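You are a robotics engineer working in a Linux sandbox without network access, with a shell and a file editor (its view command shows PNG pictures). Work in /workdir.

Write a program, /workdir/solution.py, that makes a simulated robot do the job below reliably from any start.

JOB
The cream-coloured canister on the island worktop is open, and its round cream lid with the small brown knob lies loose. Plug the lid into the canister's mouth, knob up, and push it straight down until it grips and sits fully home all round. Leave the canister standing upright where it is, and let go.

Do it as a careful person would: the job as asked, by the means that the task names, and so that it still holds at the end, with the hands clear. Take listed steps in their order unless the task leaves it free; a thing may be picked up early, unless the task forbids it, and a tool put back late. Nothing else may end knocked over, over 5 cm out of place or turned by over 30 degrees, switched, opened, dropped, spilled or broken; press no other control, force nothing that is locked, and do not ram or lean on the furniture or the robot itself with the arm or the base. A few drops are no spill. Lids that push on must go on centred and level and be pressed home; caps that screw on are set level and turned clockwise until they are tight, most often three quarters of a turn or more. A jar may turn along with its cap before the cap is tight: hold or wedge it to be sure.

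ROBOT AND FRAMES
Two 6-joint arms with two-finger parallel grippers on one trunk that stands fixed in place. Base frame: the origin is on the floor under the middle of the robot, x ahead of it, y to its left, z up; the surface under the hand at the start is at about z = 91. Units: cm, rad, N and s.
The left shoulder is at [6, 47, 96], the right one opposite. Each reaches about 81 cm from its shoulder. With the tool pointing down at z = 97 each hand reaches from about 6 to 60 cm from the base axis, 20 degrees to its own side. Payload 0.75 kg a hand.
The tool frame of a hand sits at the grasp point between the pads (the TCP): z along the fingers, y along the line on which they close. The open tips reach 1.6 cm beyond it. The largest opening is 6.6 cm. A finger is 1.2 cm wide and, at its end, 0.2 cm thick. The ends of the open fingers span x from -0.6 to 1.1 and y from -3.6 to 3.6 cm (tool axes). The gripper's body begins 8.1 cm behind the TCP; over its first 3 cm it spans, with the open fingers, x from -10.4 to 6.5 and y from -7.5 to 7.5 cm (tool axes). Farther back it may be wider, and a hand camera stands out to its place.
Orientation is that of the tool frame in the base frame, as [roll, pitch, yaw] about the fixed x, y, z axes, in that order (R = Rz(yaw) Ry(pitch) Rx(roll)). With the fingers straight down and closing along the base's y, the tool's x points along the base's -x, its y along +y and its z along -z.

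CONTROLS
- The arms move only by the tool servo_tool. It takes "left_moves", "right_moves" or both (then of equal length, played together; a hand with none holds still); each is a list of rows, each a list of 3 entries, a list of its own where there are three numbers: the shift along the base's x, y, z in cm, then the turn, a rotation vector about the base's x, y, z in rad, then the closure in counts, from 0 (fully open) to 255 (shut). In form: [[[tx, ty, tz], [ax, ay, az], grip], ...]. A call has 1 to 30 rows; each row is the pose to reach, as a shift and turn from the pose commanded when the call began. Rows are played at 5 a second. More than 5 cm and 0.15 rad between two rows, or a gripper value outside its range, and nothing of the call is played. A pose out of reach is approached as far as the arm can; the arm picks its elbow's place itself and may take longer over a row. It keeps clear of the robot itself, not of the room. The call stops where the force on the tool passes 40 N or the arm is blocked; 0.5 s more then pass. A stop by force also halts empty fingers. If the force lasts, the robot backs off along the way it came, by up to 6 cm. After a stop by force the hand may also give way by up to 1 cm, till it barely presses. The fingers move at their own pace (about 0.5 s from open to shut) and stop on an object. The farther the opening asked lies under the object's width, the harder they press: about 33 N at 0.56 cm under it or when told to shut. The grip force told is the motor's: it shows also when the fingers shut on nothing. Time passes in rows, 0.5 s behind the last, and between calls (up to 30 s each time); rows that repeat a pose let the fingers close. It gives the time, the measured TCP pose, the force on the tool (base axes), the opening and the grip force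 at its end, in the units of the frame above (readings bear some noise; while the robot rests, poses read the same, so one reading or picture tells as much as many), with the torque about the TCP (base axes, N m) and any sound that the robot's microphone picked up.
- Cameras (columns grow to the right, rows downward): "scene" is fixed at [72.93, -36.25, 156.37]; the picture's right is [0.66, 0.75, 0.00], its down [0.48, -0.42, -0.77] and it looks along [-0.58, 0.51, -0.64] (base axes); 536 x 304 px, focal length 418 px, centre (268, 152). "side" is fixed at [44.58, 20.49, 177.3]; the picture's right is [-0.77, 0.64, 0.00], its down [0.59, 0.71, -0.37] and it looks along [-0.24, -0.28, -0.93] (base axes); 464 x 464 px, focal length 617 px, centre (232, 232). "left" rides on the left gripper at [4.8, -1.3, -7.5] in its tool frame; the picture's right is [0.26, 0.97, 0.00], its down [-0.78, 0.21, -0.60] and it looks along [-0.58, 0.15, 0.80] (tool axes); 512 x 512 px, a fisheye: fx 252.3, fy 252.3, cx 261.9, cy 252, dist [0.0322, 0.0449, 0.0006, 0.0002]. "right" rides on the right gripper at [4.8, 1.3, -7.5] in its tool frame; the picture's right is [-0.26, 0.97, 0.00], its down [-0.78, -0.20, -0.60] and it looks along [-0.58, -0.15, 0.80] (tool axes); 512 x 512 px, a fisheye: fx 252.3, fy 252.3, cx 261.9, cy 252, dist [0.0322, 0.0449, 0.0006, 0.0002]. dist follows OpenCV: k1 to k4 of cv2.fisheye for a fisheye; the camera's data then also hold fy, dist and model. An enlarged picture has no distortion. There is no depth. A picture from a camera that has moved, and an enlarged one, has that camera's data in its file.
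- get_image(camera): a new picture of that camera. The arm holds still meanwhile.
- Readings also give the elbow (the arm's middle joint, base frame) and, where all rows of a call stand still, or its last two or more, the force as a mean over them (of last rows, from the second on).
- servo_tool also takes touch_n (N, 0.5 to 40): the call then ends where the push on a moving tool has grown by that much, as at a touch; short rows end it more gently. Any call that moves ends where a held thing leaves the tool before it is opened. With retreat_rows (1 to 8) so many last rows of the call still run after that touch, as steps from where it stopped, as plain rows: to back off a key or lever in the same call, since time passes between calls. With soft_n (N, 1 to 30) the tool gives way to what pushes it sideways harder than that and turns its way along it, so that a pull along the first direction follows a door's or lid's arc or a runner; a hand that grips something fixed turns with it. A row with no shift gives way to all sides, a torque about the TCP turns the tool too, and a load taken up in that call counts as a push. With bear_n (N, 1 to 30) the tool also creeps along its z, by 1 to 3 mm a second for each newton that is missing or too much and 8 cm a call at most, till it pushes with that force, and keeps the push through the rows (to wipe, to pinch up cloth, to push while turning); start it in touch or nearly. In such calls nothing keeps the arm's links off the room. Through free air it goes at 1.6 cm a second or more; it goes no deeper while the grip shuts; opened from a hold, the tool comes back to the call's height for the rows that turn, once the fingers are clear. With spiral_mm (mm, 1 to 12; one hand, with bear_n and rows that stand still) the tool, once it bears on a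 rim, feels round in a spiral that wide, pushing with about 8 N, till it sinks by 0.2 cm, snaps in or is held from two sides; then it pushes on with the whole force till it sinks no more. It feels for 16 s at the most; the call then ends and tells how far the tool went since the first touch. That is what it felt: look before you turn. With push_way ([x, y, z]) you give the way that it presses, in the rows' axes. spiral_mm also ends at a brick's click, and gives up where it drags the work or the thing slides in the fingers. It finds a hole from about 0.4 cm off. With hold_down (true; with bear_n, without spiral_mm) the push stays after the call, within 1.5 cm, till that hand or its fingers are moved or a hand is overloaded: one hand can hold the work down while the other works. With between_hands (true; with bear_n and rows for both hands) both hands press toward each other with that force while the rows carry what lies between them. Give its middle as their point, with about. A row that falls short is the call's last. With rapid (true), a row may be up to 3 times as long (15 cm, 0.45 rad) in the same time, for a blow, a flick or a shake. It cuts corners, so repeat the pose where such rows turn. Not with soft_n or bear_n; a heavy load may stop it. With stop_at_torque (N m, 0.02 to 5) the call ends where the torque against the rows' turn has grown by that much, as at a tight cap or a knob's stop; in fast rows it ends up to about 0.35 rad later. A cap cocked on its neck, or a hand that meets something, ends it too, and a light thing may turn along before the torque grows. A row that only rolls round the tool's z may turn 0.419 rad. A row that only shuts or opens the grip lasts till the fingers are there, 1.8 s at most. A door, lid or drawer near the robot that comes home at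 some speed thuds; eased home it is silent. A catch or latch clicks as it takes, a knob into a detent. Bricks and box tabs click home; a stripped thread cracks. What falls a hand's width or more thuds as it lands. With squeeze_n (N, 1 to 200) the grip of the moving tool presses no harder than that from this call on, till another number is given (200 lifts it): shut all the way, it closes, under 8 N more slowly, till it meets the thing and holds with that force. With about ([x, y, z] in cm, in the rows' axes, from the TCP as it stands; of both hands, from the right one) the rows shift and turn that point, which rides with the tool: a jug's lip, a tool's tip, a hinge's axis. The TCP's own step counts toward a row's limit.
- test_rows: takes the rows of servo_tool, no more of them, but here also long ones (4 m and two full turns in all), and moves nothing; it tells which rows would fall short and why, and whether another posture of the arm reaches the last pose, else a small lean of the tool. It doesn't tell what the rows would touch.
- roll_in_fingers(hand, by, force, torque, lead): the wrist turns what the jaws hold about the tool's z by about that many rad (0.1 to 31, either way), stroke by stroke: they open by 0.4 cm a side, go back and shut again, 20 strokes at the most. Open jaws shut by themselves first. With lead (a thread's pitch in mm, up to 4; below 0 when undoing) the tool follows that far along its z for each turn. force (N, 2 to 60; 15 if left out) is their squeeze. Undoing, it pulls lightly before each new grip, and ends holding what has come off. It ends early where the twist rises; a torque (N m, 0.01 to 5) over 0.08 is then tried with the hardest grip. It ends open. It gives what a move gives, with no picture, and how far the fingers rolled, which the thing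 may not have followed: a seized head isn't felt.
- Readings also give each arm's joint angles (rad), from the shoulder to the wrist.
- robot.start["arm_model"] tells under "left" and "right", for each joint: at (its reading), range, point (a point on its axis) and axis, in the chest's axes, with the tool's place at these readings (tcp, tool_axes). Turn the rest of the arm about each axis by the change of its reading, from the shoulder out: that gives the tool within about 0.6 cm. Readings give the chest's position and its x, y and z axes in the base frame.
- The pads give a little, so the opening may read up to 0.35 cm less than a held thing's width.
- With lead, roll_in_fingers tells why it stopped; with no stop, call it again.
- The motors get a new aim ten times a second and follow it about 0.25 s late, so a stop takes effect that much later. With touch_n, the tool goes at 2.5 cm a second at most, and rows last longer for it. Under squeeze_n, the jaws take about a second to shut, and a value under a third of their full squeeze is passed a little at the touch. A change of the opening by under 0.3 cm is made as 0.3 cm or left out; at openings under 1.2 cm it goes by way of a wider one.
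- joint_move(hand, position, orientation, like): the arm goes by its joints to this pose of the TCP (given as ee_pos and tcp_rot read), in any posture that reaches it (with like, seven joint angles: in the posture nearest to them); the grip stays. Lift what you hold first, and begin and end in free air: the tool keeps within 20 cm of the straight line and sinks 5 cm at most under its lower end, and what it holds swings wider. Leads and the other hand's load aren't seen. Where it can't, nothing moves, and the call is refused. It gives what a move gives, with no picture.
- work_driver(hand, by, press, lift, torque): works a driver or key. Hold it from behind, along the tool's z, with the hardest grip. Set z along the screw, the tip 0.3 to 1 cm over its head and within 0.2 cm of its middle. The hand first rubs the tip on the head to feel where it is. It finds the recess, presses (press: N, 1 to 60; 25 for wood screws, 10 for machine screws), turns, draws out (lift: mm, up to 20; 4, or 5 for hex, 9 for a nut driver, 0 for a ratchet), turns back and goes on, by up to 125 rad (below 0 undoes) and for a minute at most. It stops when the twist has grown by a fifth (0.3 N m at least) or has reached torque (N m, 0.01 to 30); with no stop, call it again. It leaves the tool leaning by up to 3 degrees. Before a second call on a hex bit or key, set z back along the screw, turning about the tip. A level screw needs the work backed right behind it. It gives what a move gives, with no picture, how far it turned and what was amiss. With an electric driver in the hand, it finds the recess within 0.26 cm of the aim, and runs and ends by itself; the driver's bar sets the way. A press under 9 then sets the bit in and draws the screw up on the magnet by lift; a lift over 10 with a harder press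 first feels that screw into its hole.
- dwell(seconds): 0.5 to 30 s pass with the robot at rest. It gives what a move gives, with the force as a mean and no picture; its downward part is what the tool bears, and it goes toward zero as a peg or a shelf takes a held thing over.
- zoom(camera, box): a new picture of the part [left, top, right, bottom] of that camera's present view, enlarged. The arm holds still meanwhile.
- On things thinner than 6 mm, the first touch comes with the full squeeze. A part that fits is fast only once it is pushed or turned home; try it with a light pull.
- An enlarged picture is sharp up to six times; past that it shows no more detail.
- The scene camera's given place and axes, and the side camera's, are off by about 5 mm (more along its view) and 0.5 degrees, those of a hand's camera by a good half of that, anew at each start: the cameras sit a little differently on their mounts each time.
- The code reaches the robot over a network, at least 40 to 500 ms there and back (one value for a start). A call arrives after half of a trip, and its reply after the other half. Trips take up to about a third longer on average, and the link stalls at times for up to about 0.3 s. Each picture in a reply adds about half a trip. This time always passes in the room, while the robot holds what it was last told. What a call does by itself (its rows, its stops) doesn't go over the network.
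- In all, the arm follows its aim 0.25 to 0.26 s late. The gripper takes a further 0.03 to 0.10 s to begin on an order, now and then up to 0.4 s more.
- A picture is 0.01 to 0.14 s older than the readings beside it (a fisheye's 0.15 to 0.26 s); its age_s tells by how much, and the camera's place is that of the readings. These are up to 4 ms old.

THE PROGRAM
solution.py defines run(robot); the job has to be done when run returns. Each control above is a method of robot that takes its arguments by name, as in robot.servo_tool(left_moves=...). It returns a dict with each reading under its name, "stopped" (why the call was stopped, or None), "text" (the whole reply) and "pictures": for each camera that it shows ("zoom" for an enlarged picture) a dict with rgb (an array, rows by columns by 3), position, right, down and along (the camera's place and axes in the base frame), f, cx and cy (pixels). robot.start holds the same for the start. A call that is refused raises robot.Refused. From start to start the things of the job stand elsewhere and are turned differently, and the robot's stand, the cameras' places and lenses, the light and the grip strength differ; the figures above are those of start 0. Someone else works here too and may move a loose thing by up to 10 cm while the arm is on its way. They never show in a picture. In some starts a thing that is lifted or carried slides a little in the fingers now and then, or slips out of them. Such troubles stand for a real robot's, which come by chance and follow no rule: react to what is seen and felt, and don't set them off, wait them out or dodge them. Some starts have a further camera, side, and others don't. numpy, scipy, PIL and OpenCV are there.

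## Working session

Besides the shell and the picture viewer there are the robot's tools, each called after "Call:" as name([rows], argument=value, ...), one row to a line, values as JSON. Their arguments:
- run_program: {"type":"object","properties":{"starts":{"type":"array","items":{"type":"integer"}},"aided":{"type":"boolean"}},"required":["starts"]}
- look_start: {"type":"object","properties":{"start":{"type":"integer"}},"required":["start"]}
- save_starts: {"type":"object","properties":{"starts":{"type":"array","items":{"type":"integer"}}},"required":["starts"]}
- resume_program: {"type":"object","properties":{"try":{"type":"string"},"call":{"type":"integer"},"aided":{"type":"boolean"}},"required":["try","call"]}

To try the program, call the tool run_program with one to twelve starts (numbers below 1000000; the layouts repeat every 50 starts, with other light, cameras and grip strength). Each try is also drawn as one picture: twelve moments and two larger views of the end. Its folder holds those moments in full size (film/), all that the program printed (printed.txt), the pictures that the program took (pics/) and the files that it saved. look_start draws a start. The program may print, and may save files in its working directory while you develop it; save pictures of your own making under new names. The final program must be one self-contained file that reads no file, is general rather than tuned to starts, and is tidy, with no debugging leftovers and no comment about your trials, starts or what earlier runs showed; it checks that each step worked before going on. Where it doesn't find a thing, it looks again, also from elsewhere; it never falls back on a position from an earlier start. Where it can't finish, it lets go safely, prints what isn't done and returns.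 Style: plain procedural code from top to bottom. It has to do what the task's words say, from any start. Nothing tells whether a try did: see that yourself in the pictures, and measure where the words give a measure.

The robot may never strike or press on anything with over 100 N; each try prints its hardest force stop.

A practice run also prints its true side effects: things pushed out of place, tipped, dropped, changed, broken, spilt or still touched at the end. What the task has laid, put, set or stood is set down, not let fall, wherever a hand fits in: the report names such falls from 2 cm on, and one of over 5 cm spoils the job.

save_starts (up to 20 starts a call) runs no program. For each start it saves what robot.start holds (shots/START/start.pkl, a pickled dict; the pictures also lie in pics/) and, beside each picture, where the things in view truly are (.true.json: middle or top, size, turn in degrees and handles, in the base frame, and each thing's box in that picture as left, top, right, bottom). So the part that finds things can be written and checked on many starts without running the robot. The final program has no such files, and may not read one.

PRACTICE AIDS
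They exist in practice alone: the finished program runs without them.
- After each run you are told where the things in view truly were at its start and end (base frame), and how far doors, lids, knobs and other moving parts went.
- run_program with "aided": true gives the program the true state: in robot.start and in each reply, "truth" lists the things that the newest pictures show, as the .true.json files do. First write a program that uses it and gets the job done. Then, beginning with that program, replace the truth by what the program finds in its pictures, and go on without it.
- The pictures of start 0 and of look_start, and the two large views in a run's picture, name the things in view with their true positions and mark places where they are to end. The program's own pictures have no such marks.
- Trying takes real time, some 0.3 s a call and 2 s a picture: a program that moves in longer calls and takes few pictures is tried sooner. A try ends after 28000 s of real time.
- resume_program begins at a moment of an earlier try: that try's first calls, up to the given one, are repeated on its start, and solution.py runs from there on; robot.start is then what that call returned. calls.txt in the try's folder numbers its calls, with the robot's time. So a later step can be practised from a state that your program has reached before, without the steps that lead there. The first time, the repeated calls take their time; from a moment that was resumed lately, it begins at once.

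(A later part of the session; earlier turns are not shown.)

```bash
cd /workdir && cat src/b_find.py src/c_arm.py
```

```text
# ---------------------------------------------------------------- finding the things on maps seen from above

def map_of(view, height):
    """The colours that the view shows on a level plane, and where it shows that plane at all."""
    pixels = project(view, np.dstack([MAP, np.full(MAP.shape[:2], height)]))
    return sample(view["image"], pixels), in_picture(view, pixels, 0)


def ring(values, radius, count=24):
    """For each cell of a map, the values on a circle round it."""
    steps = np.rint(radius * circle(count)[:, :2] / CELL).astype(int)
    return np.stack([np.roll(values, -step, axis=(0, 1)) for step in steps])


def peaks(score, least, height):
    rows, columns = np.nonzero((score == ndimage.maximum_filter(score, int(6.0 / CELL))) & (score > least))
    return [(score[cell], np.r_[MAP[cell], height]) for cell in zip(rows, columns)]


def mouth_guesses(view):
    """Dark discs of the mouth's size at the height of the rim, each with a score."""
    colours, shown = map_of(view, RIM_Z)
    light = np.where(shown, np.log(colours.mean(axis=2) + 12.0), np.nan)
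    contrast = np.nan_to_num(np.clip(ring(light, MOUTH_RADIUS + 0.7) - ring(light, MOUTH_RADIUS - 0.7), -0.8, 0.8))
    return peaks(ndimage.gaussian_filter(contrast.mean(axis=0), 0.8), 0.25, RIM_Z)


def knob_guesses(view, height):
    """Brown spots of the knob's size on a lighter, plain ground, each with a score."""
    colours, shown = map_of(view, height)
    brown, light = brownness(colours), colours.mean(axis=2)
    around = np.concatenate([ring(brown, radius, 12) for radius in (2.0, 3.0, 4.0)])
    ground = np.median(around, axis=0)
    core = ring(brown, 0.45, 6).min(axis=0) - ground
    score = np.minimum(core, 0.32 - core).clip(0.0, 0.12) - 2.0 * np.abs(around - ground).mean(axis=0)
    return peaks(score * shown * (np.median(ring(light, 3.0, 12), axis=0) > 1.1 * light), 0.03, height)


def bare_worktop(view, things):
    """Which cells of the map the view shows as the plain, light surface that the things stand on."""
    colours, shown = map_of(view, TABLE_Z)
    light = np.log(cv2.GaussianBlur(colours, (0, 0), 1.0) + 12.0)
    plain = shown & (np.hypot(*np.gradient(light, axis=(0, 1))).max(axis=2) < 0.018)
    plain &= colours.mean(axis=2) > 0.55 * np.percentile(colours[shown], 85)
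    patches, count = ndimage.label(ndimage.distance_transform_edt(plain) * CELL > 2.5)
    beside = np.any([np.linalg.norm(MAP - thing[:2], axis=2) < 12.0 for thing in things], axis=0)
    votes = np.bincount(patches[beside & (patches > 0)], minlength=count + 1)
    if votes.max() * CELL ** 2 < 10.0:
        return np.zeros_like(plain)
    return ndimage.distance_transform_edt(patches != votes.argmax()) * CELL < 2.5


def free_spots(views, knob, can):
    """Places for the knob at which the lid would lie on bare worktop, well clear of the canister."""
    from_lid, from_can = np.linalg.norm(MAP - knob[:2], axis=2), np.linalg.norm(MAP - can[:2], axis=2)
    bare = np.any([bare_worktop(view, (knob, can)) for view in views], axis=0)
    bare = ndimage.binary_closing(bare | (from_lid < LID_RADIUS + 3.0) | (from_can < CAN_RADIUS + 3.0), iterations=4)
    roomy = ndimage.distance_transform_edt(bare) * CELL > LID_RADIUS + 1.5
    roomy &= (from_can > 13.0) & (from_lid < 30.0) & (MAP[:, :, 0] > knob[0] - 9.5)
    return [np.r_[spot, TABLE_Z + KNOB_HEIGHT] for spot in MAP[::6, ::6][roomy[::6, ::6]]]
# ---------------------------------------------------------------- arm geometry

def tool_pose(state, hand):
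    reading = state["reading"]
    return (np.array(reading[hand + "_ee_pos"]),
            Rotation.from_euler("xyz", reading[hand + "_tcp_rot"]).as_matrix())


def shoulder(state, hand):
    return np.array(state["model"][hand]["point"][1]) + state["chest"]


def bearing(state, hand, point):
    """Direction and distance of a point from the shoulder, seen from above."""
    dx, dy = point[:2] - shoulder(state, hand)[:2]
    return np.arctan2(dy, dx), np.hypot(dx, dy)


def tool_axes(heading, tilt):
    """Fingers leaning from straight down toward the heading, and closing level."""
    along = np.array([np.sin(tilt) * np.cos(heading), np.sin(tilt) * np.sin(heading), -np.cos(tilt)])
    across = np.array([-np.sin(heading), np.cos(heading), 0.0])
    return np.column_stack([np.cross(across, along), across, along])


def forward(state, hand, angles):
    """Tool place, tool axes and Jacobian at these joint angles."""
    model = state["model"][hand]
    axes, shift, lines = np.eye(3), state["chest"].copy(), []
    for joint, angle in zip(JOINTS, angles):
        axis, point = unit(np.array(model["axis"][joint])), np.array(model["point"][joint])
        lines.append((axes @ axis, axes @ point + shift))
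        step = turn(axis * (angle - model["at"][joint]))
        shift = shift + axes @ (point - step @ point)
        axes = axes @ step
    place = axes @ model["tcp"] + shift
    jacobian = np.array([np.r_[np.cross(axis, place - point), axis] for axis, point in lines]).T
    return place, axes @ np.array(model["tool_axes"]).T, jacobian


def inverse(state, hand, place, axes):
    """Joint angles for a tool pose near the present one."""
    angles = np.array(state["reading"][hand + "_joint angles"])[JOINTS]
    weight = np.array([1, 1, 1, 20, 20, 20])
    for _ in range(20):
        at, at_axes, jacobian = forward(state, hand, angles)
        jacobian = jacobian * weight[:, None]
        error = np.r_[place - at, turn_between(at_axes, axes)] * weight
        step = np.linalg.solve(jacobian.T @ jacobian + 0.05 * np.eye(6), jacobian.T @ error)
        angles = angles + step / max(1.0, np.abs(step).max() / 0.3)
        if np.abs(step).max() < 2e-5:
            break
    return angles


def swept(state, hand, start, goal, fractions):
    """Places and axes on the way between two poses, going round the shoulder."""
    (angle0, radius0), (angle1, radius1) = bearing(state, hand, start[0]), bearing(state, hand, goal[0])
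    angle = angle0 + fractions * (angle1 - angle0)
    radius = radius0 + fractions * (radius1 - radius0)
    x, y, _ = shoulder(state, hand)
    places = np.column_stack([x + radius * np.cos(angle), y + radius * np.sin(angle),
                              start[0][2] + fractions * (goal[0][2] - start[0][2])])
    local0, local1 = turn(-angle0 * UP) @ start[1], turn(-angle1 * UP) @ goal[1]
    return places, turn(np.outer(angle, UP)) @ turn(np.outer(fractions, turn_between(local0, local1))) @ local0


def hand_length(state, hand):
    model = state["model"][hand]
    return np.linalg.norm(np.array(model["tcp"]) - model["point"][5])


def to_wrist(state, hand, pose):
    return pose[0] - hand_length(state, hand) * pose[1][:, 2] - shoulder(state, hand)


def span(state, hand, pose):
    """How far the wrist is from the shoulder."""
    return np.linalg.norm(to_wrist(state, hand, pose))


def wrist_bend(state, hand, pose):
    """The least angle between forearm and fingers from this pose upward; near zero the arm can't hold a line."""
    x, y, z = to_wrist(state, hand, pose)
    slope = np.arccos(min(1.0, span(state, hand, pose) / ARM_LENGTH)) - np.arctan2(z, np.hypot(x, y))
    downward, sideways, _ = pose[1][:, 2] @ tool_axes(np.arctan2(y, x), np.pi / 2 - slope)
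    return np.hypot(max(downward, 0.0), sideways) if downward > -0.2 else 0.0


def within_reach(state, hand, pose, limit):
    """The pose, drawn toward the shoulder at the same height till the span is within the limit."""
    place, axes = pose
    inward = unit((shoulder(state, hand) - place) * [1, 1, 0])
    for _ in range(80):
        if span(state, hand, (place, axes)) <= limit:
            break
        place = place + 0.5 * inward
    return place, axes


def above(state, hand, pose):
    """The pose at travelling height from which the hand comes down to this one."""
    return within_reach(state, hand, (np.r_[pose[0][:2], max(TRAVEL_Z, pose[0][2])], pose[1]), MAX_SPAN - 1.5)


def holding_pose(knob, axes):
    return knob - axes @ KNOB_IN_TOOL, axes


def standoff(pose, distance):
    return pose[0] - distance * pose[1][:, 2] + 0.25 * distance * UP, pose[1]


def pose_over(state, hand, point, tilt, height=TRAVEL_Z):
    """The pose over a point with the fingers leaning away from the shoulder."""
    return np.r_[point[:2], height], tool_axes(bearing(state, hand, point)[0], tilt)


# ---------------------------------------------------------------- planning

def hand_outline():
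    """Points on the open gripper and the wrist, in tool axes."""
    slices = [(1.6, -0.6, 0.6, 3.6), (-1.5, -1.5, 1.5, 4.8), (-5.0, -2.5, 2.5, 6.5), (-8.1, -10.4, 6.5, 7.5),
              (-11.1, -10.4, 6.5, 7.5), (-15.0, -4.5, 4.5, 4.5), (-20.0, -4.5, 4.5, 4.5)]
    return np.array([[x, y, z] for z, low, high, half in slices
                     for x in np.linspace(low, high, 4) for y in np.linspace(-half, half, 5)])


HAND_OUTLINE = hand_outline()


def clearance(state, hand, start, goal, can):
    """Least distance of the gripper, the forearm and a held lid from the canister on this way."""
    places, axes = swept(state, hand, start, goal, np.linspace(0, 1, 7))
    wrists = places - hand_length(state, hand) * axes[:, :, 2]
    inward = unit((shoulder(state, hand) - wrists) * [1, 1, 0])
    forearm = np.concatenate([wrists + k * (inward - 0.15 * UP) for k in range(0, 31, 5)])
    gripper = (places[:, None] + HAND_OUTLINE @ axes.transpose(0, 2, 1)).reshape(-1, 3)
    skirt = places + axes @ KNOB_IN_TOOL - KNOB_HEIGHT * UP

    def distance(points, radius):
        beside = np.linalg.norm(points[:, :2] - can[:2], axis=1) - CAN_RADIUS - radius
        return np.maximum(beside, points[:, 2] - RIM_Z).min()

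    return min(distance(gripper, 0.0), distance(forearm, 0.0) - 3.5, distance(skirt, LID_RADIUS))


def posture_cost(state, hand, pose):
    length, bend = span(state, hand, pose), wrist_bend(state, hand, pose)
    if length > MAX_SPAN or bend < MIN_BEND:
        return np.inf
    return 0.4 * max(0.0, length - 54.0) + 8.0 * max(0.0, 0.4 - bend)


def closeness_cost(distance):
    return np.inf if distance < 0.8 else 1.3 * max(0.0, 4.0 - distance)


def tilt_cost(tilt):
    return 20.0 * (tilt - BEST_TILT) ** 2


def placing_cost(state, hand, can, tilt):
    return max(posture_cost(state, hand, pose_over(state, hand, can, tilt, height)) for height in (HOME_Z, TRAVEL_Z))


def best_grip(state, hand, knob, can, tilts, to_place):
    """Cost and pose of the easiest grip on the knob; to_place, it must also reach over the canister."""
    best = np.inf, None
    for tilt in tilts:
        least = tilt_cost(tilt) + (placing_cost(state, hand, can, tilt) if to_place else 0.0)
        for swing in SWINGS if least < best[0] else []:
            pose = holding_pose(knob, tool_axes(bearing(state, hand, knob)[0] + swing, tilt))
            cost = least + 1.5 * abs(swing) + posture_cost(state, hand, pose)
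            if cost < best[0] and knob[2] < RIM_Z:
                cost += closeness_cost(min(clearance(state, hand, pose, above(state, hand, pose), can),
                                           clearance(state, hand, pose, standoff(pose, 6.0), can)))
            if cost < best[0]:
                best = cost, pose
    return best


def tilt_of(pose):
    return np.arccos(-pose[1][2, 2])


def plan(state, knob, can, spots):
    """The hand, its grip and where it sets the lid down for the other hand (None: on the canister)."""
    best = np.inf, None
    for hand in OTHER:
        cost, grip = best_grip(state, hand, knob, can, TILTS, True)
        if cost < best[0]:
            best = cost, (hand, grip, None)
    placer = min(OTHER, key=lambda hand: bearing(state, hand, can)[1])
    for giver in OTHER:
        grips = [best_grip(state, giver, knob, can, [tilt], False) for tilt in TILTS]
        least = RELAY_COST + min(cost for cost, _ in grips)
        for spot in spots if least < best[0] else []:
            onward = 0.05 * np.linalg.norm(spot - knob) + best_grip(state, placer, spot, can, TILTS, True)[0]
            for tilt, (cost, grip) in zip(TILTS, grips):
                cost += RELAY_COST + onward
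                if cost >= best[0]:
                    continue
                laying_cost, laying = best_grip(state, giver, spot, can, [tilt], False)
                cost += laying_cost - tilt_cost(tilt)
                if cost < best[0] and knob[2] < RIM_Z:
                    cost += closeness_cost(clearance(state, giver, grip, laying, can))
                if cost < best[0]:
                    best = cost, (giver, grip, laying)
    if best[1] is None:
        raise Setback("there is no clear way to bring the lid to the canister")
    return best[1]


# ---------------------------------------------------------------- moving

def joint_angles(state, hand):
    return inverse(state, hand, *tool_pose(state, hand))


def note_reply(state, reply):
    """Keeps the readings, and tells from the last sound whether the lid's seal has snapped in or popped out."""
    state["reading"] = reply
    heard = str(reply.get("heard"))
    if "snap" in heard or "pop" in heard:
        state["seated"] = heard.rfind("snap") > heard.rfind("pop")
    return reply


def play_rows(state, hand, shifts, turns):
    rows = [[shift.tolist(), rotation.tolist(), state["grip"][hand]] for shift, rotation in zip(shifts, turns)]
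    try:
        reply = note_reply(state, state["robot"].servo_tool(**{hand + "_moves": rows}))
    except state["robot"].Refused as refusal:
        raise Setback(f"a move was refused: {refusal}")
    if reply["stopped"]:
        state["aim"][hand] = joint_angles(state, hand)
        raise Setback(f"a move was stopped: {reply['stopped']}")


def travel(state, hand, goal, stride=2.4):
    """A smooth move that ends within a centimetre or so of the goal."""
    start = tool_pose(state, hand)
    places, axes = swept(state, hand, start, goal, np.linspace(0, 1, 11))
    distance = 10 * np.linalg.norm(np.diff(places, axis=0), axis=1).max()
    angle = 10 * max(np.linalg.norm(turn_between(*pair)) for pair in zip(axes, axes[1:]))
    count = int(np.ceil(max(distance / stride, angle / 0.06, 2)))
    time = np.arange(1, count + 1) / count
    places, axes = swept(state, hand, start, goal, time - 0.5 * np.sin(2 * np.pi * time) / (2 * np.pi))
    origin = start
    for part in np.array_split(np.arange(count), (count + 29) // 30):
        play_rows(state, hand, places[part] - origin[0], Rotation.from_matrix(axes[part] @ origin[1].T).as_rotvec())
        origin = places[part[-1]], axes[part[-1]]
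    places, axes = swept(state, hand, start, goal, np.array([max(0.0, 1.0 - 6.0 / (distance + 1e-6)), 1.0]))
    last_stretch = inverse(state, hand, places[1], axes[1]) - inverse(state, hand, places[0], axes[0])
    state["aim"][hand] = joint_angles(state, hand) + last_stretch


def nudge(state, hand, goal):
    """A short move that also takes up the dead band of each joint that has to turn back, and learns its width."""
    angles, play = joint_angles(state, hand), state["play"][hand]
    place, axes, jacobian = forward(state, hand, angles)
    lag = np.clip(state["aim"][hand] - angles, -play, play)
    wanted = inverse(state, hand, *goal) - angles
    effect = np.abs(wanted) * np.maximum(np.linalg.norm(jacobian[:3], axis=0), 5.0)
    wanted[effect < np.where(wanted * lag < 0, 0.02 + 3.0 * play, 0.02)] = 0.0
    way = np.sign(wanted)
    order = wanted + np.abs(way) * (way * play - lag)
    new_place, new_axes, _ = forward(state, hand, angles + order)
    shift, rotation = new_place - place, turn_between(axes, new_axes)
    count = int(np.clip(np.ceil(max(np.linalg.norm(shift) / 0.8, np.linalg.norm(rotation) / 0.04)), 1, 30))
    fractions = np.arange(1, count + 1) / count
    play_rows(state, hand, np.outer(fractions, shift), np.outer(fractions, rotation))
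    moved = joint_angles(state, hand) - angles
    overshoot = np.clip((moved - wanted) * way, -0.01, 0.02) * (way * lag < 0)
    state["play"][hand] = play = np.clip(play - 0.25 * overshoot, 0.4 * JOINT_PLAY, 1.6 * JOINT_PLAY)
    state["aim"][hand] = angles + np.where(np.abs(moved) > 0.004, moved + np.sign(moved) * play, lag + order)


def settle(state, hand, goal, tolerance, tries=6):
    """Nudges till the readings are at the goal, to the tolerance sideways and twice that in height."""
    for _ in range(tries):
        place, axes = tool_pose(state, hand)
        error = goal[0] - place
        if (np.hypot(*error[:2]) < tolerance and abs(error[2]) < 2 * tolerance
                and np.linalg.norm(turn_between(axes, goal[1])) < 0.02):
            break
        nudge(state, hand, goal)


def set_grip(state, hand, grip):
    state["grip"][hand] = grip
    play_rows(state, hand, np.zeros((3, 3)), np.zeros((3, 3)))


def rest(state):
    """Lets the arms come to rest, so that pictures and readings agree."""
    note_reply(state, state["robot"].dwell(seconds=0.5))


def holds_knob(state, hand):
    return state["grip"][hand] == SHUT and 1.4 < state["reading"][hand + "_gripper_width"] < 2.5


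def rise(state, hand):
    """Up to travelling height, unless the hand is there already."""
    pose = tool_pose(state, hand)
    if pose[0][2] < TRAVEL_Z - 1.5:
        travel(state, hand, above(state, hand, pose))
        settle(state, hand, above(state, hand, pose), 0.7, 2)
    if tool_pose(state, hand)[0][2] < TRAVEL_Z - 2.0:
        raise Setback("the hand did not rise clear of the canister")


def own_side(state, hand):
    return np.array([0.0, np.sign(shoulder(state, hand)[1]), 0.0])


def park(state, hand):
    """Out of the other arm's way, high and on its own side; a held lid stays level and over the worktop."""
    rise(state, hand)
    pose, side = tool_pose(state, hand), own_side(state, hand)
    if pose[0] @ side < 34.0:
        if holds_knob(state, hand):
            travel(state, hand, pose_over(state, hand, [pose[0][0], 0.0, 0.0] + 36.0 * side, tilt_of(pose)))
        else:
            travel(state, hand, pose_over(state, hand, [32.0, 0.0, 0.0] + 42.0 * side, 0.45, TRAVEL_Z + 5.0), 3.0)


def lookout_pose(state, hand, point):
    """A pose from which the hand's camera looks down at the point, past the fingertips."""
    heading = bearing(state, hand, point)[0]
    axes = tool_axes(heading, np.radians(55))
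    place = np.r_[point[:2] - 18.0 * np.array([np.cos(heading), np.sin(heading)]), RIM_Z + 15.0]
    return within_reach(state, hand, (place, axes), MAX_SPAN - 2.0)
```

```bash
cd /workdir && cat src/d_job.py src/z_debug.py; cat sm.py
```

```text
# ---------------------------------------------------------------- looking

def look(state, camera):
    return make_view(camera, state["robot"].get_image(camera=camera)["pictures"][camera])


def look_with(state, cameras):
    return [look(state, camera) for camera in cameras]


def enlarged(state, camera, box):
    view = make_view(camera, state["robot"].zoom(camera=camera, box=box)["pictures"]["zoom"])
    view["box"] = box
    return view


def close_ups(state, views, centre, radius):
    """Enlarged views of a ball, from those of the cameras that have its middle in their picture."""
    enlargements = []
    for view in views:
        if in_picture(view, project(view, centre), 0):
            ball = centre + radius * np.concatenate([np.roll(circle(12), k, axis=1) for k in range(3)])
            pixels = np.clip(project(view, ball), 0, view["image"].shape[1::-1])
            box = np.r_[pixels.min(axis=0), pixels.max(axis=0)].astype(int).tolist()
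            enlargements.append(enlarged(state, view["camera"], box))
    return enlargements


def best_guesses(guesses, count):
    places = []
    for _, place in sorted(guesses, key=lambda guess: -guess[0]):
        if all(np.linalg.norm(place - other) > 3.0 for other in places):
            places.append(place)
    return places[:count]


def shows_lid(seen):
    return any(share["lid"] > 0.4 and share["lid"] + share["knob"] > 0.85 for share in seen)


def spot_lid(state, views):
    """The lid, on the worktop or on the canister, or None where these views don't show it."""
    for height, leeway, lean in ((TABLE_Z + KNOB_HEIGHT, 0.1, 0.02), (HOME_Z + 0.7, 0.8, 0.08)):
        for guess in best_guesses([guess for view in views for guess in knob_guesses(view, height)], 2):
            zooms = close_ups(state, views, guess - 2.0 * UP, 8.5)
            if zooms:
                bodies, _, seen = fit_lid(zooms, {}, guess, np.eye(3), [2, 2, leeway, lean, lean, 0], 2.0)
                if shows_lid(seen) and abs(bodies["lid"]["place"][2] - height) < 2.5 * leeway:
                    return bodies["lid"]
    return None


def fit_canister(zooms, place, lid=None):
    """The canister near this place, or None where the views don't show it."""
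    bodies = {"can": placed(place, np.eye(3), [2, 2, 0, 0, 0, 0])}
    if lid is not None:
        bodies["lid"] = dict(lid)
    search(zooms, bodies, "can" if lid is None else "lid", 3.0)
    for view, share in zip(zooms, fit(zooms, bodies)[1]):
        view["shows_can"] = share["wall"] > 0.3 and share["mouth" if lid is None else "lid"] > 0.5
    return bodies["can"] if any(view["shows_can"] for view in zooms) else None


def spot_canister(state, views):
    """The open canister, or None where these views don't show it."""
    for guess in best_guesses([guess for view in views for guess in mouth_guesses(view)], 4):
        zooms = close_ups(state, views, guess - 3.0 * UP, 10.0)
        can = fit_canister(zooms, guess) if zooms else None
        if can is not None:
            return can
    return None


def find(state, spot, name):
    """Looks for a thing; where it is hidden, moves the arms aside, then free hands' cameras over the worktop."""
    free = [hand for hand in OTHER if not holds_knob(state, hand)]
    for stage in range(4):
        if stage == 1:
            for hand in sorted(OTHER, key=lambda hand: hand not in free):
                park(state, hand)
        for hand in free if stage > 1 else []:
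            ahead = [50.0, 0.0, RIM_Z] + (28.0 if stage == 2 else 8.0) * own_side(state, hand)
            travel(state, hand, lookout_pose(state, hand, ahead), stride=3.0)
        rest(state)
        for cameras in [state["fixed"]] + [[hand] for hand in free if stage]:
            thing = spot(state, look_with(state, cameras))
            if thing is not None:
                return thing
    raise Setback(f"the {name} is not to be seen")


def check_unmoved(state, spot, thing, name):
    now = spot(state, look_with(state, state["fixed"]))
    if now is not None and np.linalg.norm((now["place"] - thing["place"])[:2]) > 2.5:
        raise Setback(f"the {name} has been moved")


def note_fingertips(state, hand, view):
    """Learns from the open fingers' outline where the grasp point truly is, as seen from the hand's camera."""
    if state["fingertips"][hand][0] < 0.85:
        share, grasp_point = fit_fingers(view, *tool_pose(state, hand))
        if share > state["fingertips"][hand][0]:
            state["fingertips"][hand] = share, (grasp_point - view["place"]) @ view["axes"]


def sight_lid(state, hand, lid, distance):
    """The lid as the hand's camera sees it, and the shift that would bring its knob between the pads."""
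    rest(state)
    view = dict(look(state, hand), slop=np.zeros(6))
    note_fingertips(state, hand, view)
    slop = [1.5, 1.5, 1.5, 0.06, 0.06, 0]
    bodies, _, seen = fit_lid([view], {}, lid["place"], lid["axes"], slop, distance)
    if not shows_lid(seen) and seen[0]["lid"] < 0.55:
        raise Setback("the hand's camera does not show the lid")
    if np.linalg.norm(bodies["lid"]["place"] - lid["place"]) > 5.0:
        raise Setback("the lid has been moved")
    pads = view["place"] + view["axes"] @ state["fingertips"][hand][1] + tool_pose(state, hand)[1] @ KNOB_IN_TOOL
    return bodies["lid"], bodies["lid"]["place"] - pads


def fit_on_canister(lid, can):
    """Height of the skirt over the rim, its distance from the canister's axis, and the lid's lean."""
    offset = lid["place"] - KNOB_HEIGHT * lid["axes"][:, 2] - can["place"]
    return offset[2], np.hypot(*offset[:2]), np.arccos(np.clip(lid["axes"][2, 2], -1, 1))


def watch(state, views, can, knob, axes, distance):
    """The lid and the canister, measured in new pictures from the cameras that were set on the canister."""
    rest(state)
    views = [dict(enlarged(state, view["camera"], view["box"]),
                  **placed(view["place"], view["axes"], [0.08, 0.08, 0.08, 0.003, 0.003, 0.003])) for view in views]
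    others = {"can": placed(can["place"], np.eye(3), [0.4, 0.4, 0, 0, 0, 0])}
    bodies, _, seen = fit_lid(views, others, knob, axes, [1, 1, 1, 0.1, 0.1, 0], distance)
    if not any(share["lid"] > 0.5 and max(share["mouth"], share["wall"]) > 0.5 for share in seen):
        raise Setback("the lid and the canister are not where they should be")
    return bodies["lid"], bodies["can"]


def set_cameras_on(state, hand, can, lid=None):
    """Brings the free hand's camera near; gives the canister and the views that show it, with their true poses."""
    observer = OTHER[hand]
    rise(state, observer)
    travel(state, observer, lookout_pose(state, observer, can["place"]), stride=3.0)
    rest(state)
    zooms = close_ups(state, look_with(state, [observer] + state["fixed"]), can["place"] + 1.5 * UP, 10.5)
    can = fit_canister(zooms, can["place"], lid)
    if can is None:
        raise Setback("the canister is not where it was")
    return [view for view in zooms if view["shows_can"]], can


# ---------------------------------------------------------------- taking the lid and putting it down

def approach(state, hand, grip, lid, can):
    """To a hand's breadth from the knob, coming down only if the things have stayed where they were."""
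    park(state, OTHER[hand])
    rise(state, hand)
    near = standoff(grip, 6.0)
    travel(state, hand, above(state, hand, near), stride=3.0)
    if lid["place"][2] < RIM_Z:
        check_unmoved(state, spot_lid, lid, "lid")
        check_unmoved(state, spot_canister, can, "canister")
    travel(state, hand, near)


def grasp(state, hand, axes, lid):
    """Steers the open fingers round the knob by the hand's camera, and shuts them."""
    lid, shift = sight_lid(state, hand, lid, 3.0)
    for distance in (3.0, 1.0):
        settle(state, hand, standoff((tool_pose(state, hand)[0] + shift, axes), distance), 0.15, 3)
        lid, shift = sight_lid(state, hand, lid, 0.0)
    for _ in range(8):
        if np.linalg.norm(shift) > 3.5:
            raise Setback("the lid has been moved")
        settle(state, hand, (tool_pose(state, hand)[0] + shift, axes), 0.08, 2)
        lid, shift = sight_lid(state, hand, lid, 0.0)
        if np.hypot(*shift[:2]) < 0.2 and abs(shift[2]) < 0.15:
            break
    if np.linalg.norm(shift) > 0.35:
        raise Setback("the fingers did not get round the knob")
    state.update(taken_at=tool_pose(state, hand), seated=False, attempts=0)
    set_grip(state, hand, SHUT)
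    if not holds_knob(state, hand):
        raise Setback("the fingers did not close on the knob")


def room_near(state, lid_place, can):
    cameras = state["fixed"] + [hand for hand in OTHER if not holds_knob(state, hand)]
    return free_spots(look_with(state, cameras), lid_place, can["place"])


def fetch(state, lid, can):
    """Takes the lid by its knob. Gives the hand, and the pose at which it must lay the lid down, if any."""
    hand, grip, laying = plan(state, lid["place"], can["place"], room_near(state, lid["place"], can))
    approach(state, hand, grip, lid, can)
    grasp(state, hand, grip[1], lid)
    return hand, laying


def let_go(state, hand):
    """Opens a little and lifts the fingertips first, so that they can't drag the lid along."""
    set_grip(state, hand, AJAR)
    place, axes = tool_pose(state, hand)
    settle(state, hand, (place + 0.8 * UP, axes), 0.2, 2)
    set_grip(state, hand, OPEN)
    travel(state, hand, standoff(tool_pose(state, hand), 7.0))


def lay_down(state, hand, goal):
    """Carries the lid to this pose, lowers it till the worktop takes it, and lets go."""
    (x, y, height), axes = goal
    if state["taken_at"][0][2] < RIM_Z:
        height = state["taken_at"][0][2]
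    start = tool_pose(state, hand)
    if start[0][2] > height + 4.0:
        rise(state, hand)
        travel(state, hand, above(state, hand, goal))
    else:
        settle(state, hand, (np.r_[start[0][:2], height + 2.5], start[1]), 0.4, 2)
    travel(state, hand, (np.array([x, y, height + 2.5]), axes), stride=1.6)
    settle(state, hand, (np.array([x, y, height + 1.2]), axes), 0.3, 3)
    stalls = 0
    for _ in range(14):
        before = tool_pose(state, hand)[0][2]
        nudge(state, hand, (np.array([x, y, before - 0.35]), axes))
        stalls = stalls + 1 if before - tool_pose(state, hand)[0][2] < 0.12 else 0
        if stalls == 3:
            break
    let_go(state, hand)


def put_aside(state, hand):
    """Lays the lid on the nearest bare piece of worktop that the hand can reach well."""
    can = find(state, spot_canister, "canister")
    near, tilt = state["taken_at"][0], tilt_of(state["taken_at"])
    best = np.inf, None
    for spot in room_near(state, near, can):
        cost, pose = best_grip(state, hand, spot, can["place"], [tilt], False)
        best = min(best, (cost + 0.1 * np.linalg.norm(spot - near), pose), key=lambda option: option[0])
    if best[1] is None:
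        raise Setback("there is no room to lay the lid down")
    park(state, OTHER[hand])
    lay_down(state, hand, best[1])


# ---------------------------------------------------------------- putting the lid on

def carry_over(state, hand, can):
    """Waits beside the canister while the cameras are set on it, then holds the lid over its mouth."""
    tilt = tilt_of(state["taken_at"])
    beside = pose_over(state, hand, can["place"] + 13.0 * own_side(state, hand), tilt)
    travel(state, hand, beside)
    views, can = set_cameras_on(state, hand, can)
    settle(state, hand, beside, 0.6, 2)
    travel(state, hand, holding_pose(*pose_over(state, hand, can["place"], tilt)), stride=1.5)
    return views, can


def centred_pose(state, hand, lid, can, gap, level):
    """The tool's pose with the skirt over the mouth at this gap, and with the lid levelled if asked."""
    place, axes = tool_pose(state, hand)
    skirt = lid["place"] - KNOB_HEIGHT * lid["axes"][:, 2]
    rotation = turn(np.cross(lid["axes"][:, 2], UP) * level)
    return can["place"] + gap * UP + rotation @ (place - skirt), rotation @ axes


def lower_onto_rim(state, hand, views, can):
    """Centres, levels and lowers the lid, a look before each step, till its skirt is round the rim."""
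    place, axes = tool_pose(state, hand)
    lid, can = watch(state, views, can, place + axes @ KNOB_IN_TOOL, np.eye(3), 2.5)
    stalls = 0
    for _ in range(45):
        gap, offset, lean = fit_on_canister(lid, can)
        place, axes = tool_pose(state, hand)
        if not holds_knob(state, hand) or lean > 0.35:
            raise Setback("the lid has slipped in the fingers")
        if gap < -0.55 and offset < 0.4:
            return can
        if gap < 0.3 and (stalls >= 4 or offset > 0.3 or lean > 0.09):
            stalls = 0
            settle(state, hand, (place + 1.8 * UP, axes), 0.3, 3)
        elif gap < 0.3:
            nudge(state, hand, centred_pose(state, hand, lid, can, gap - 0.4, False))
            stalls += tool_pose(state, hand)[0][2] > place[2] - 0.15
        elif lean > 0.035 or offset > 0.1 + 0.25 * max(0.0, gap - 0.9):
            safe = 0.6 + LID_RADIUS * lean + 0.5 * offset
            settle(state, hand, centred_pose(state, hand, lid, can, max(min(gap, 3.0), safe), lean > 0.02), 0.06, 3)
        else:
            lower = 0.55 * gap if gap > 1.1 else gap - 0.5
            nudge(state, hand, centred_pose(state, hand, lid, can, lower, gap > 1.5 and lean > 0.02))
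        new_place, new_axes = tool_pose(state, hand)
        rotation = new_axes @ axes.T
        lid, can = watch(state, views, can, new_place + rotation @ (lid["place"] - place), rotation @ lid["axes"], 0.0)
    raise Setback("the lid did not go over the rim")


def press_home(state, hand):
    """Pushes straight down till the lid snaps home, or with full force, and lets go while still pushing lightly."""
    start, pushed, done = tool_pose(state, hand)[0], 0.0, False
    state["pressing"] = True
    while not done:
        done = state["seated"]
        drift = np.clip((start - tool_pose(state, hand)[0]) * [1, 1, 0], -0.15, 0.15)
        play_rows(state, hand, [drift - 0.5 * UP], np.zeros((1, 3)))
        pushed += 0.5
        if pushed > 7.0 or np.linalg.norm(state["reading"][hand + "_ft_force"]) > 35.0:
            state["seated"], done = state["seated"] or pushed > 4.0, True
    spring = pushed - (start - tool_pose(state, hand)[0])[2]
    if spring > 2.5:
        play_rows(state, hand, np.outer(np.linspace(0.25, 1.0, 4), (spring - 2.0) * UP), np.zeros((4, 3)))
    state["aim"][hand] = joint_angles(state, hand)
    let_go(state, hand)
    state["pressing"] = False


def is_home(state, lid, can):
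    gap, offset, lean = fit_on_canister(lid, can)
    return state["seated"] and gap < 0.35 - SEAT_DEPTH and offset < 0.4 and lean < 0.05


# ---------------------------------------------------------------- the job

def free_the_hands(state):
    """Lets go unless a lid hangs loose in the fingers, and lifts both hands. Gives the hand with the lid, if any."""
    rest(state)
    for hand in OTHER:
        if state["grip"][hand] != OPEN and (state["pressing"] or state["seated"] or not holds_knob(state, hand)):
            let_go(state, hand)
        rise(state, hand)
    state["pressing"] = False
    return next((hand for hand in OTHER if holds_knob(state, hand)), None)


def inspect_lid_on_canister(state, lid):
    """Measures a lid that lies on the canister from close by."""
    hand = min(OTHER, key=lambda hand: bearing(state, hand, lid["place"])[1])
    park(state, hand)
    views, can = set_cameras_on(state, hand, placed(np.r_[lid["place"][:2], RIM_Z], np.eye(3), []), lid)
    return watch(state, views, can, lid["place"], lid["axes"], 2.0)


def work(state):
    """One round, from a fresh look at how things stand. Tells whether the lid is home at its end."""
    hand = free_the_hands(state)
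    if hand is None:
        lid, entered = find(state, spot_lid, "lid"), False
        if lid["place"][2] < RIM_Z:
            can = find(state, spot_canister, "canister")
        else:
            lid, can = inspect_lid_on_canister(state, lid)
            if is_home(state, lid, can):
                return True
            gap, offset, lean = fit_on_canister(lid, can)
            entered = gap < -0.3 and offset < 0.4 and lean < 0.09
        hand, laying = fetch(state, lid, can)
        if entered:
            press_home(state, hand)
            return False
        if laying is not None:
            check_unmoved(state, spot_canister, can, "canister")
            lay_down(state, hand, laying)
            park(state, hand)
            return False
        rise(state, hand)
    can = find(state, spot_canister, "canister")
    state["attempts"] += 1
    reach = span(state, hand, pose_over(state, hand, can["place"], tilt_of(state["taken_at"])))
    if state["attempts"] > 2 or reach > MAX_SPAN + 0.7:
        put_aside(state, hand)
        return False
    views, can = carry_over(state, hand, can)
    can = lower_onto_rim(state, hand, views, can)
    press_home(state, hand)
    return is_home(state, *watch(state, views, can, np.r_[can["place"][:2], HOME_Z], np.eye(3), 0.0))


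def give_up(state):
    """Puts a held lid down, if need be where it was taken, and draws the hands back."""
    for put_down in (put_aside, lambda state, hand: lay_down(state, hand, state["taken_at"])):
        try:
            hand = free_the_hands(state)
            if hand is not None:
                put_down(state, hand)
            return
        except Setback as reason:
            print(f"While letting go: {reason}.")


def run(robot):
    state = {"robot": robot, "reading": robot.start, "model": robot.start["arm_model"],
             "chest": np.array(robot.start["chest position"]),
             "fixed": [camera for camera in robot.start["pictures"] if camera not in OTHER],
             "grip": dict.fromkeys(OTHER, OPEN), "play": dict.fromkeys(OTHER, JOINT_PLAY), "aim": {},
             "fingertips": dict.fromkeys(OTHER, (-1.0, None)),
             "taken_at": None, "attempts": 0, "pressing": False, "seated": False}
    for hand in OTHER:
        state["aim"][hand] = joint_angles(state, hand)
        note_fingertips(state, hand, make_view(hand, robot.start["pictures"][hand]))
    for _ in range(ROUNDS):
        try:
            if work(state):
                print("The lid is home on the canister.")
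                return
        except Setback as reason:
            print(f"Starting over: {reason}.")
    give_up(state)
    print("Not done: the lid is not seen to be home on the canister.")


import pickle, functools, traceback
_T = {}; _LOG = []; _REC = []; _S = {}
def _upd(r):
    for t in (r.get('truth') or []):
        if t['name'] in ('lid', 'canister'): _T[t['name']] = t
    if 't' in r: _S['t'] = r['t']
    if r.get('heard'): _say('HEARD', r['heard'], 'pic' * bool(r.get('pictures')), 'ft' * ('left_ft_force' in r))
    return r
def _tr():
    l, c = _T.get('lid'), _T.get('canister')
    return (f" | L{l['centre']}/{l['tilt']}" if l else '') + (f" C{c['centre'][:2]}/{c['tilt']}" if c else '')
def _say(*a): _LOG.append(f"{_S.get('t',0):.0f} " + ' '.join(str(x) for x in a) + _tr())
class _Spy:
    def __init__(s, r): s.r = r; s.start = _upd(r.start); s.Refused = r.Refused
    def __getattr__(s, n):
        return lambda **k: _upd(getattr(s.r, n)(**k))
def _wrap(name, after):
    f = globals()[name]
    def g(*a, **k):
        out = f(*a, **k); after(out, *a, **k); return out
    globals()[name] = g
def _pack(v): return {**{k: v[k] for k in ('camera', 'place', 'axes', 'believed', 'slop')}, 'lens': {**v['lens'], 'rgb': cv2.imencode('.png', v['lens']['rgb'])[1]}}
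def _sh(seen): return ' '.join('/'.join(str(int(100 * s[k])) for k in ('knob', 'lid', 'mouth', 'wall')) for s in seen)
def _a(out, views, others, *rest_):
    _S['seen'] = _sh(out[2]); _REC.append(dict(kind='lid', t=_S.get('t'), views=[_pack(v) for v in views], others=others, args=rest_, out=out, truth=dict(_T)))
_wrap('fit_lid', _a)
def _a(out, zooms, place, lid=None):
    _say(' fit_can', place.round(1), out and out['place'].round(2), [(v['camera'], int(v['shows_can'])) for v in zooms])
    _REC.append(dict(kind='can', t=_S.get('t'), views=[_pack(v) for v in zooms], place=place, lid=lid, out=out, truth=dict(_T)))
_wrap('fit_canister', _a)
_wrap('spot_lid', lambda o, st, v: _say('spot_lid', [x['camera'] for x in v], o and o['place'].round(1), _S.get('seen')))
_wrap('plan', lambda o, st, k, c, sp: _say('PLAN', o[0], round(np.degrees(tilt_of(o[1]))), o[2] and o[2][0].round(1), len(sp)))
_wrap('sight_lid', lambda o, st, h, l, d: _say(' sight', o[1].round(2), _S['seen'], 'fing %.2f' % st['fingertips'][h][0]))
def _a(o, st, v, *r):
    g, off, ln = fit_on_canister(*o); e = ''
    if 'lid' in _T and 'canister' in _T:
        e = (o[0]['place'] - 1.65 * o[0]['axes'][:, 2] - o[1]['place'] - (np.array(_T['lid']['centre']) - np.r_[_T['canister']['centre'][:2], RIM_Z])).round(2)
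    _say(' watch gap %.2f off %.2f lean %.1f' % (g, off, np.degrees(ln)), 'err', e, _S['seen'])
_wrap('watch', _a)
for _n in ('set_grip', 'rise', 'press_home', 'let_go', 'lay_down', 'carry_over', 'approach'):
    _wrap(_n, lambda o, st, h, *r, _n=_n: _say(_n, h, st['reading'][h + '_ee_pos'], 'F', st['reading'][h + '_ft_force'], 'w', st['reading'][h + '_gripper_width'], 'snap' * st['seated']))
_MOV = []
_play = play_rows
def play_rows(state, hand, shifts, turns):
    b = state['reading']
    try: _play(state, hand, shifts, turns)
    finally:
        pick = lambda r: {k[len(hand) + 1:]: v for k, v in r.items() if k.startswith(hand)}
        _MOV.append(dict(t=_S.get('t'), hand=hand, n=len(shifts), shift=np.array(shifts[-1]), turn=np.array(turns[-1]), before=pick(b), after=pick(state['reading']), by=traceback.extract_stack()[-2].name, ctx=[f.name for f in traceback.extract_stack()[-6:-1]], heard=state['reading'].get('heard'), truth=dict(_T)))
_work = work
def work(state):
    try: return _work(state)
    except Setback as e: _say('SETBACK', e, [f.name for f in traceback.extract_tb(e.__traceback__)][2:]); raise
_run = run
def run(robot):
    try: _run(_Spy(robot))
    finally:
        open('log.txt', 'w').write('\n'.join(_LOG) + '\n')
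        pickle.dump(dict(rec=_REC, mov=_MOV, model=robot.start['arm_model'], chest=robot.start['chest position']), open('data.pkl', 'wb'))
import sys,glob,re
for d in sorted(glob.glob(f'runs/{sys.argv[1]}_start*'),key=lambda d:int(d.split('start')[1])):
    try: L=open(d+'/log.txt').read().splitlines()
    except Exception: print(d,'no log');continue
    o=[];ns=nw=0
    for l in L:
        w=l.split(' |')[0].split()
        if w[1]=='sight': ns+=1
        elif w[1]=='watch': nw+=1
        elif w[1] in('PLAN','SETBACK','HEARD','lay_down'):
            if ns or nw: o.append(f'[s{ns} w{nw}]');ns=nw=0
            o.append(w[0]+':'+(' '.join(w[2:4])+(' R' if w[4]!='None' else '') if w[1]=='PLAN' else 'laid' if w[1]=='lay_down' else ' '.join(w[1:])[:110].upper() if w[1]=='SETBACK' else w[2]))
    print(d[5:],' '.join(o),'END',L[-1].split()[0],L[-1].split('|')[-1])
```

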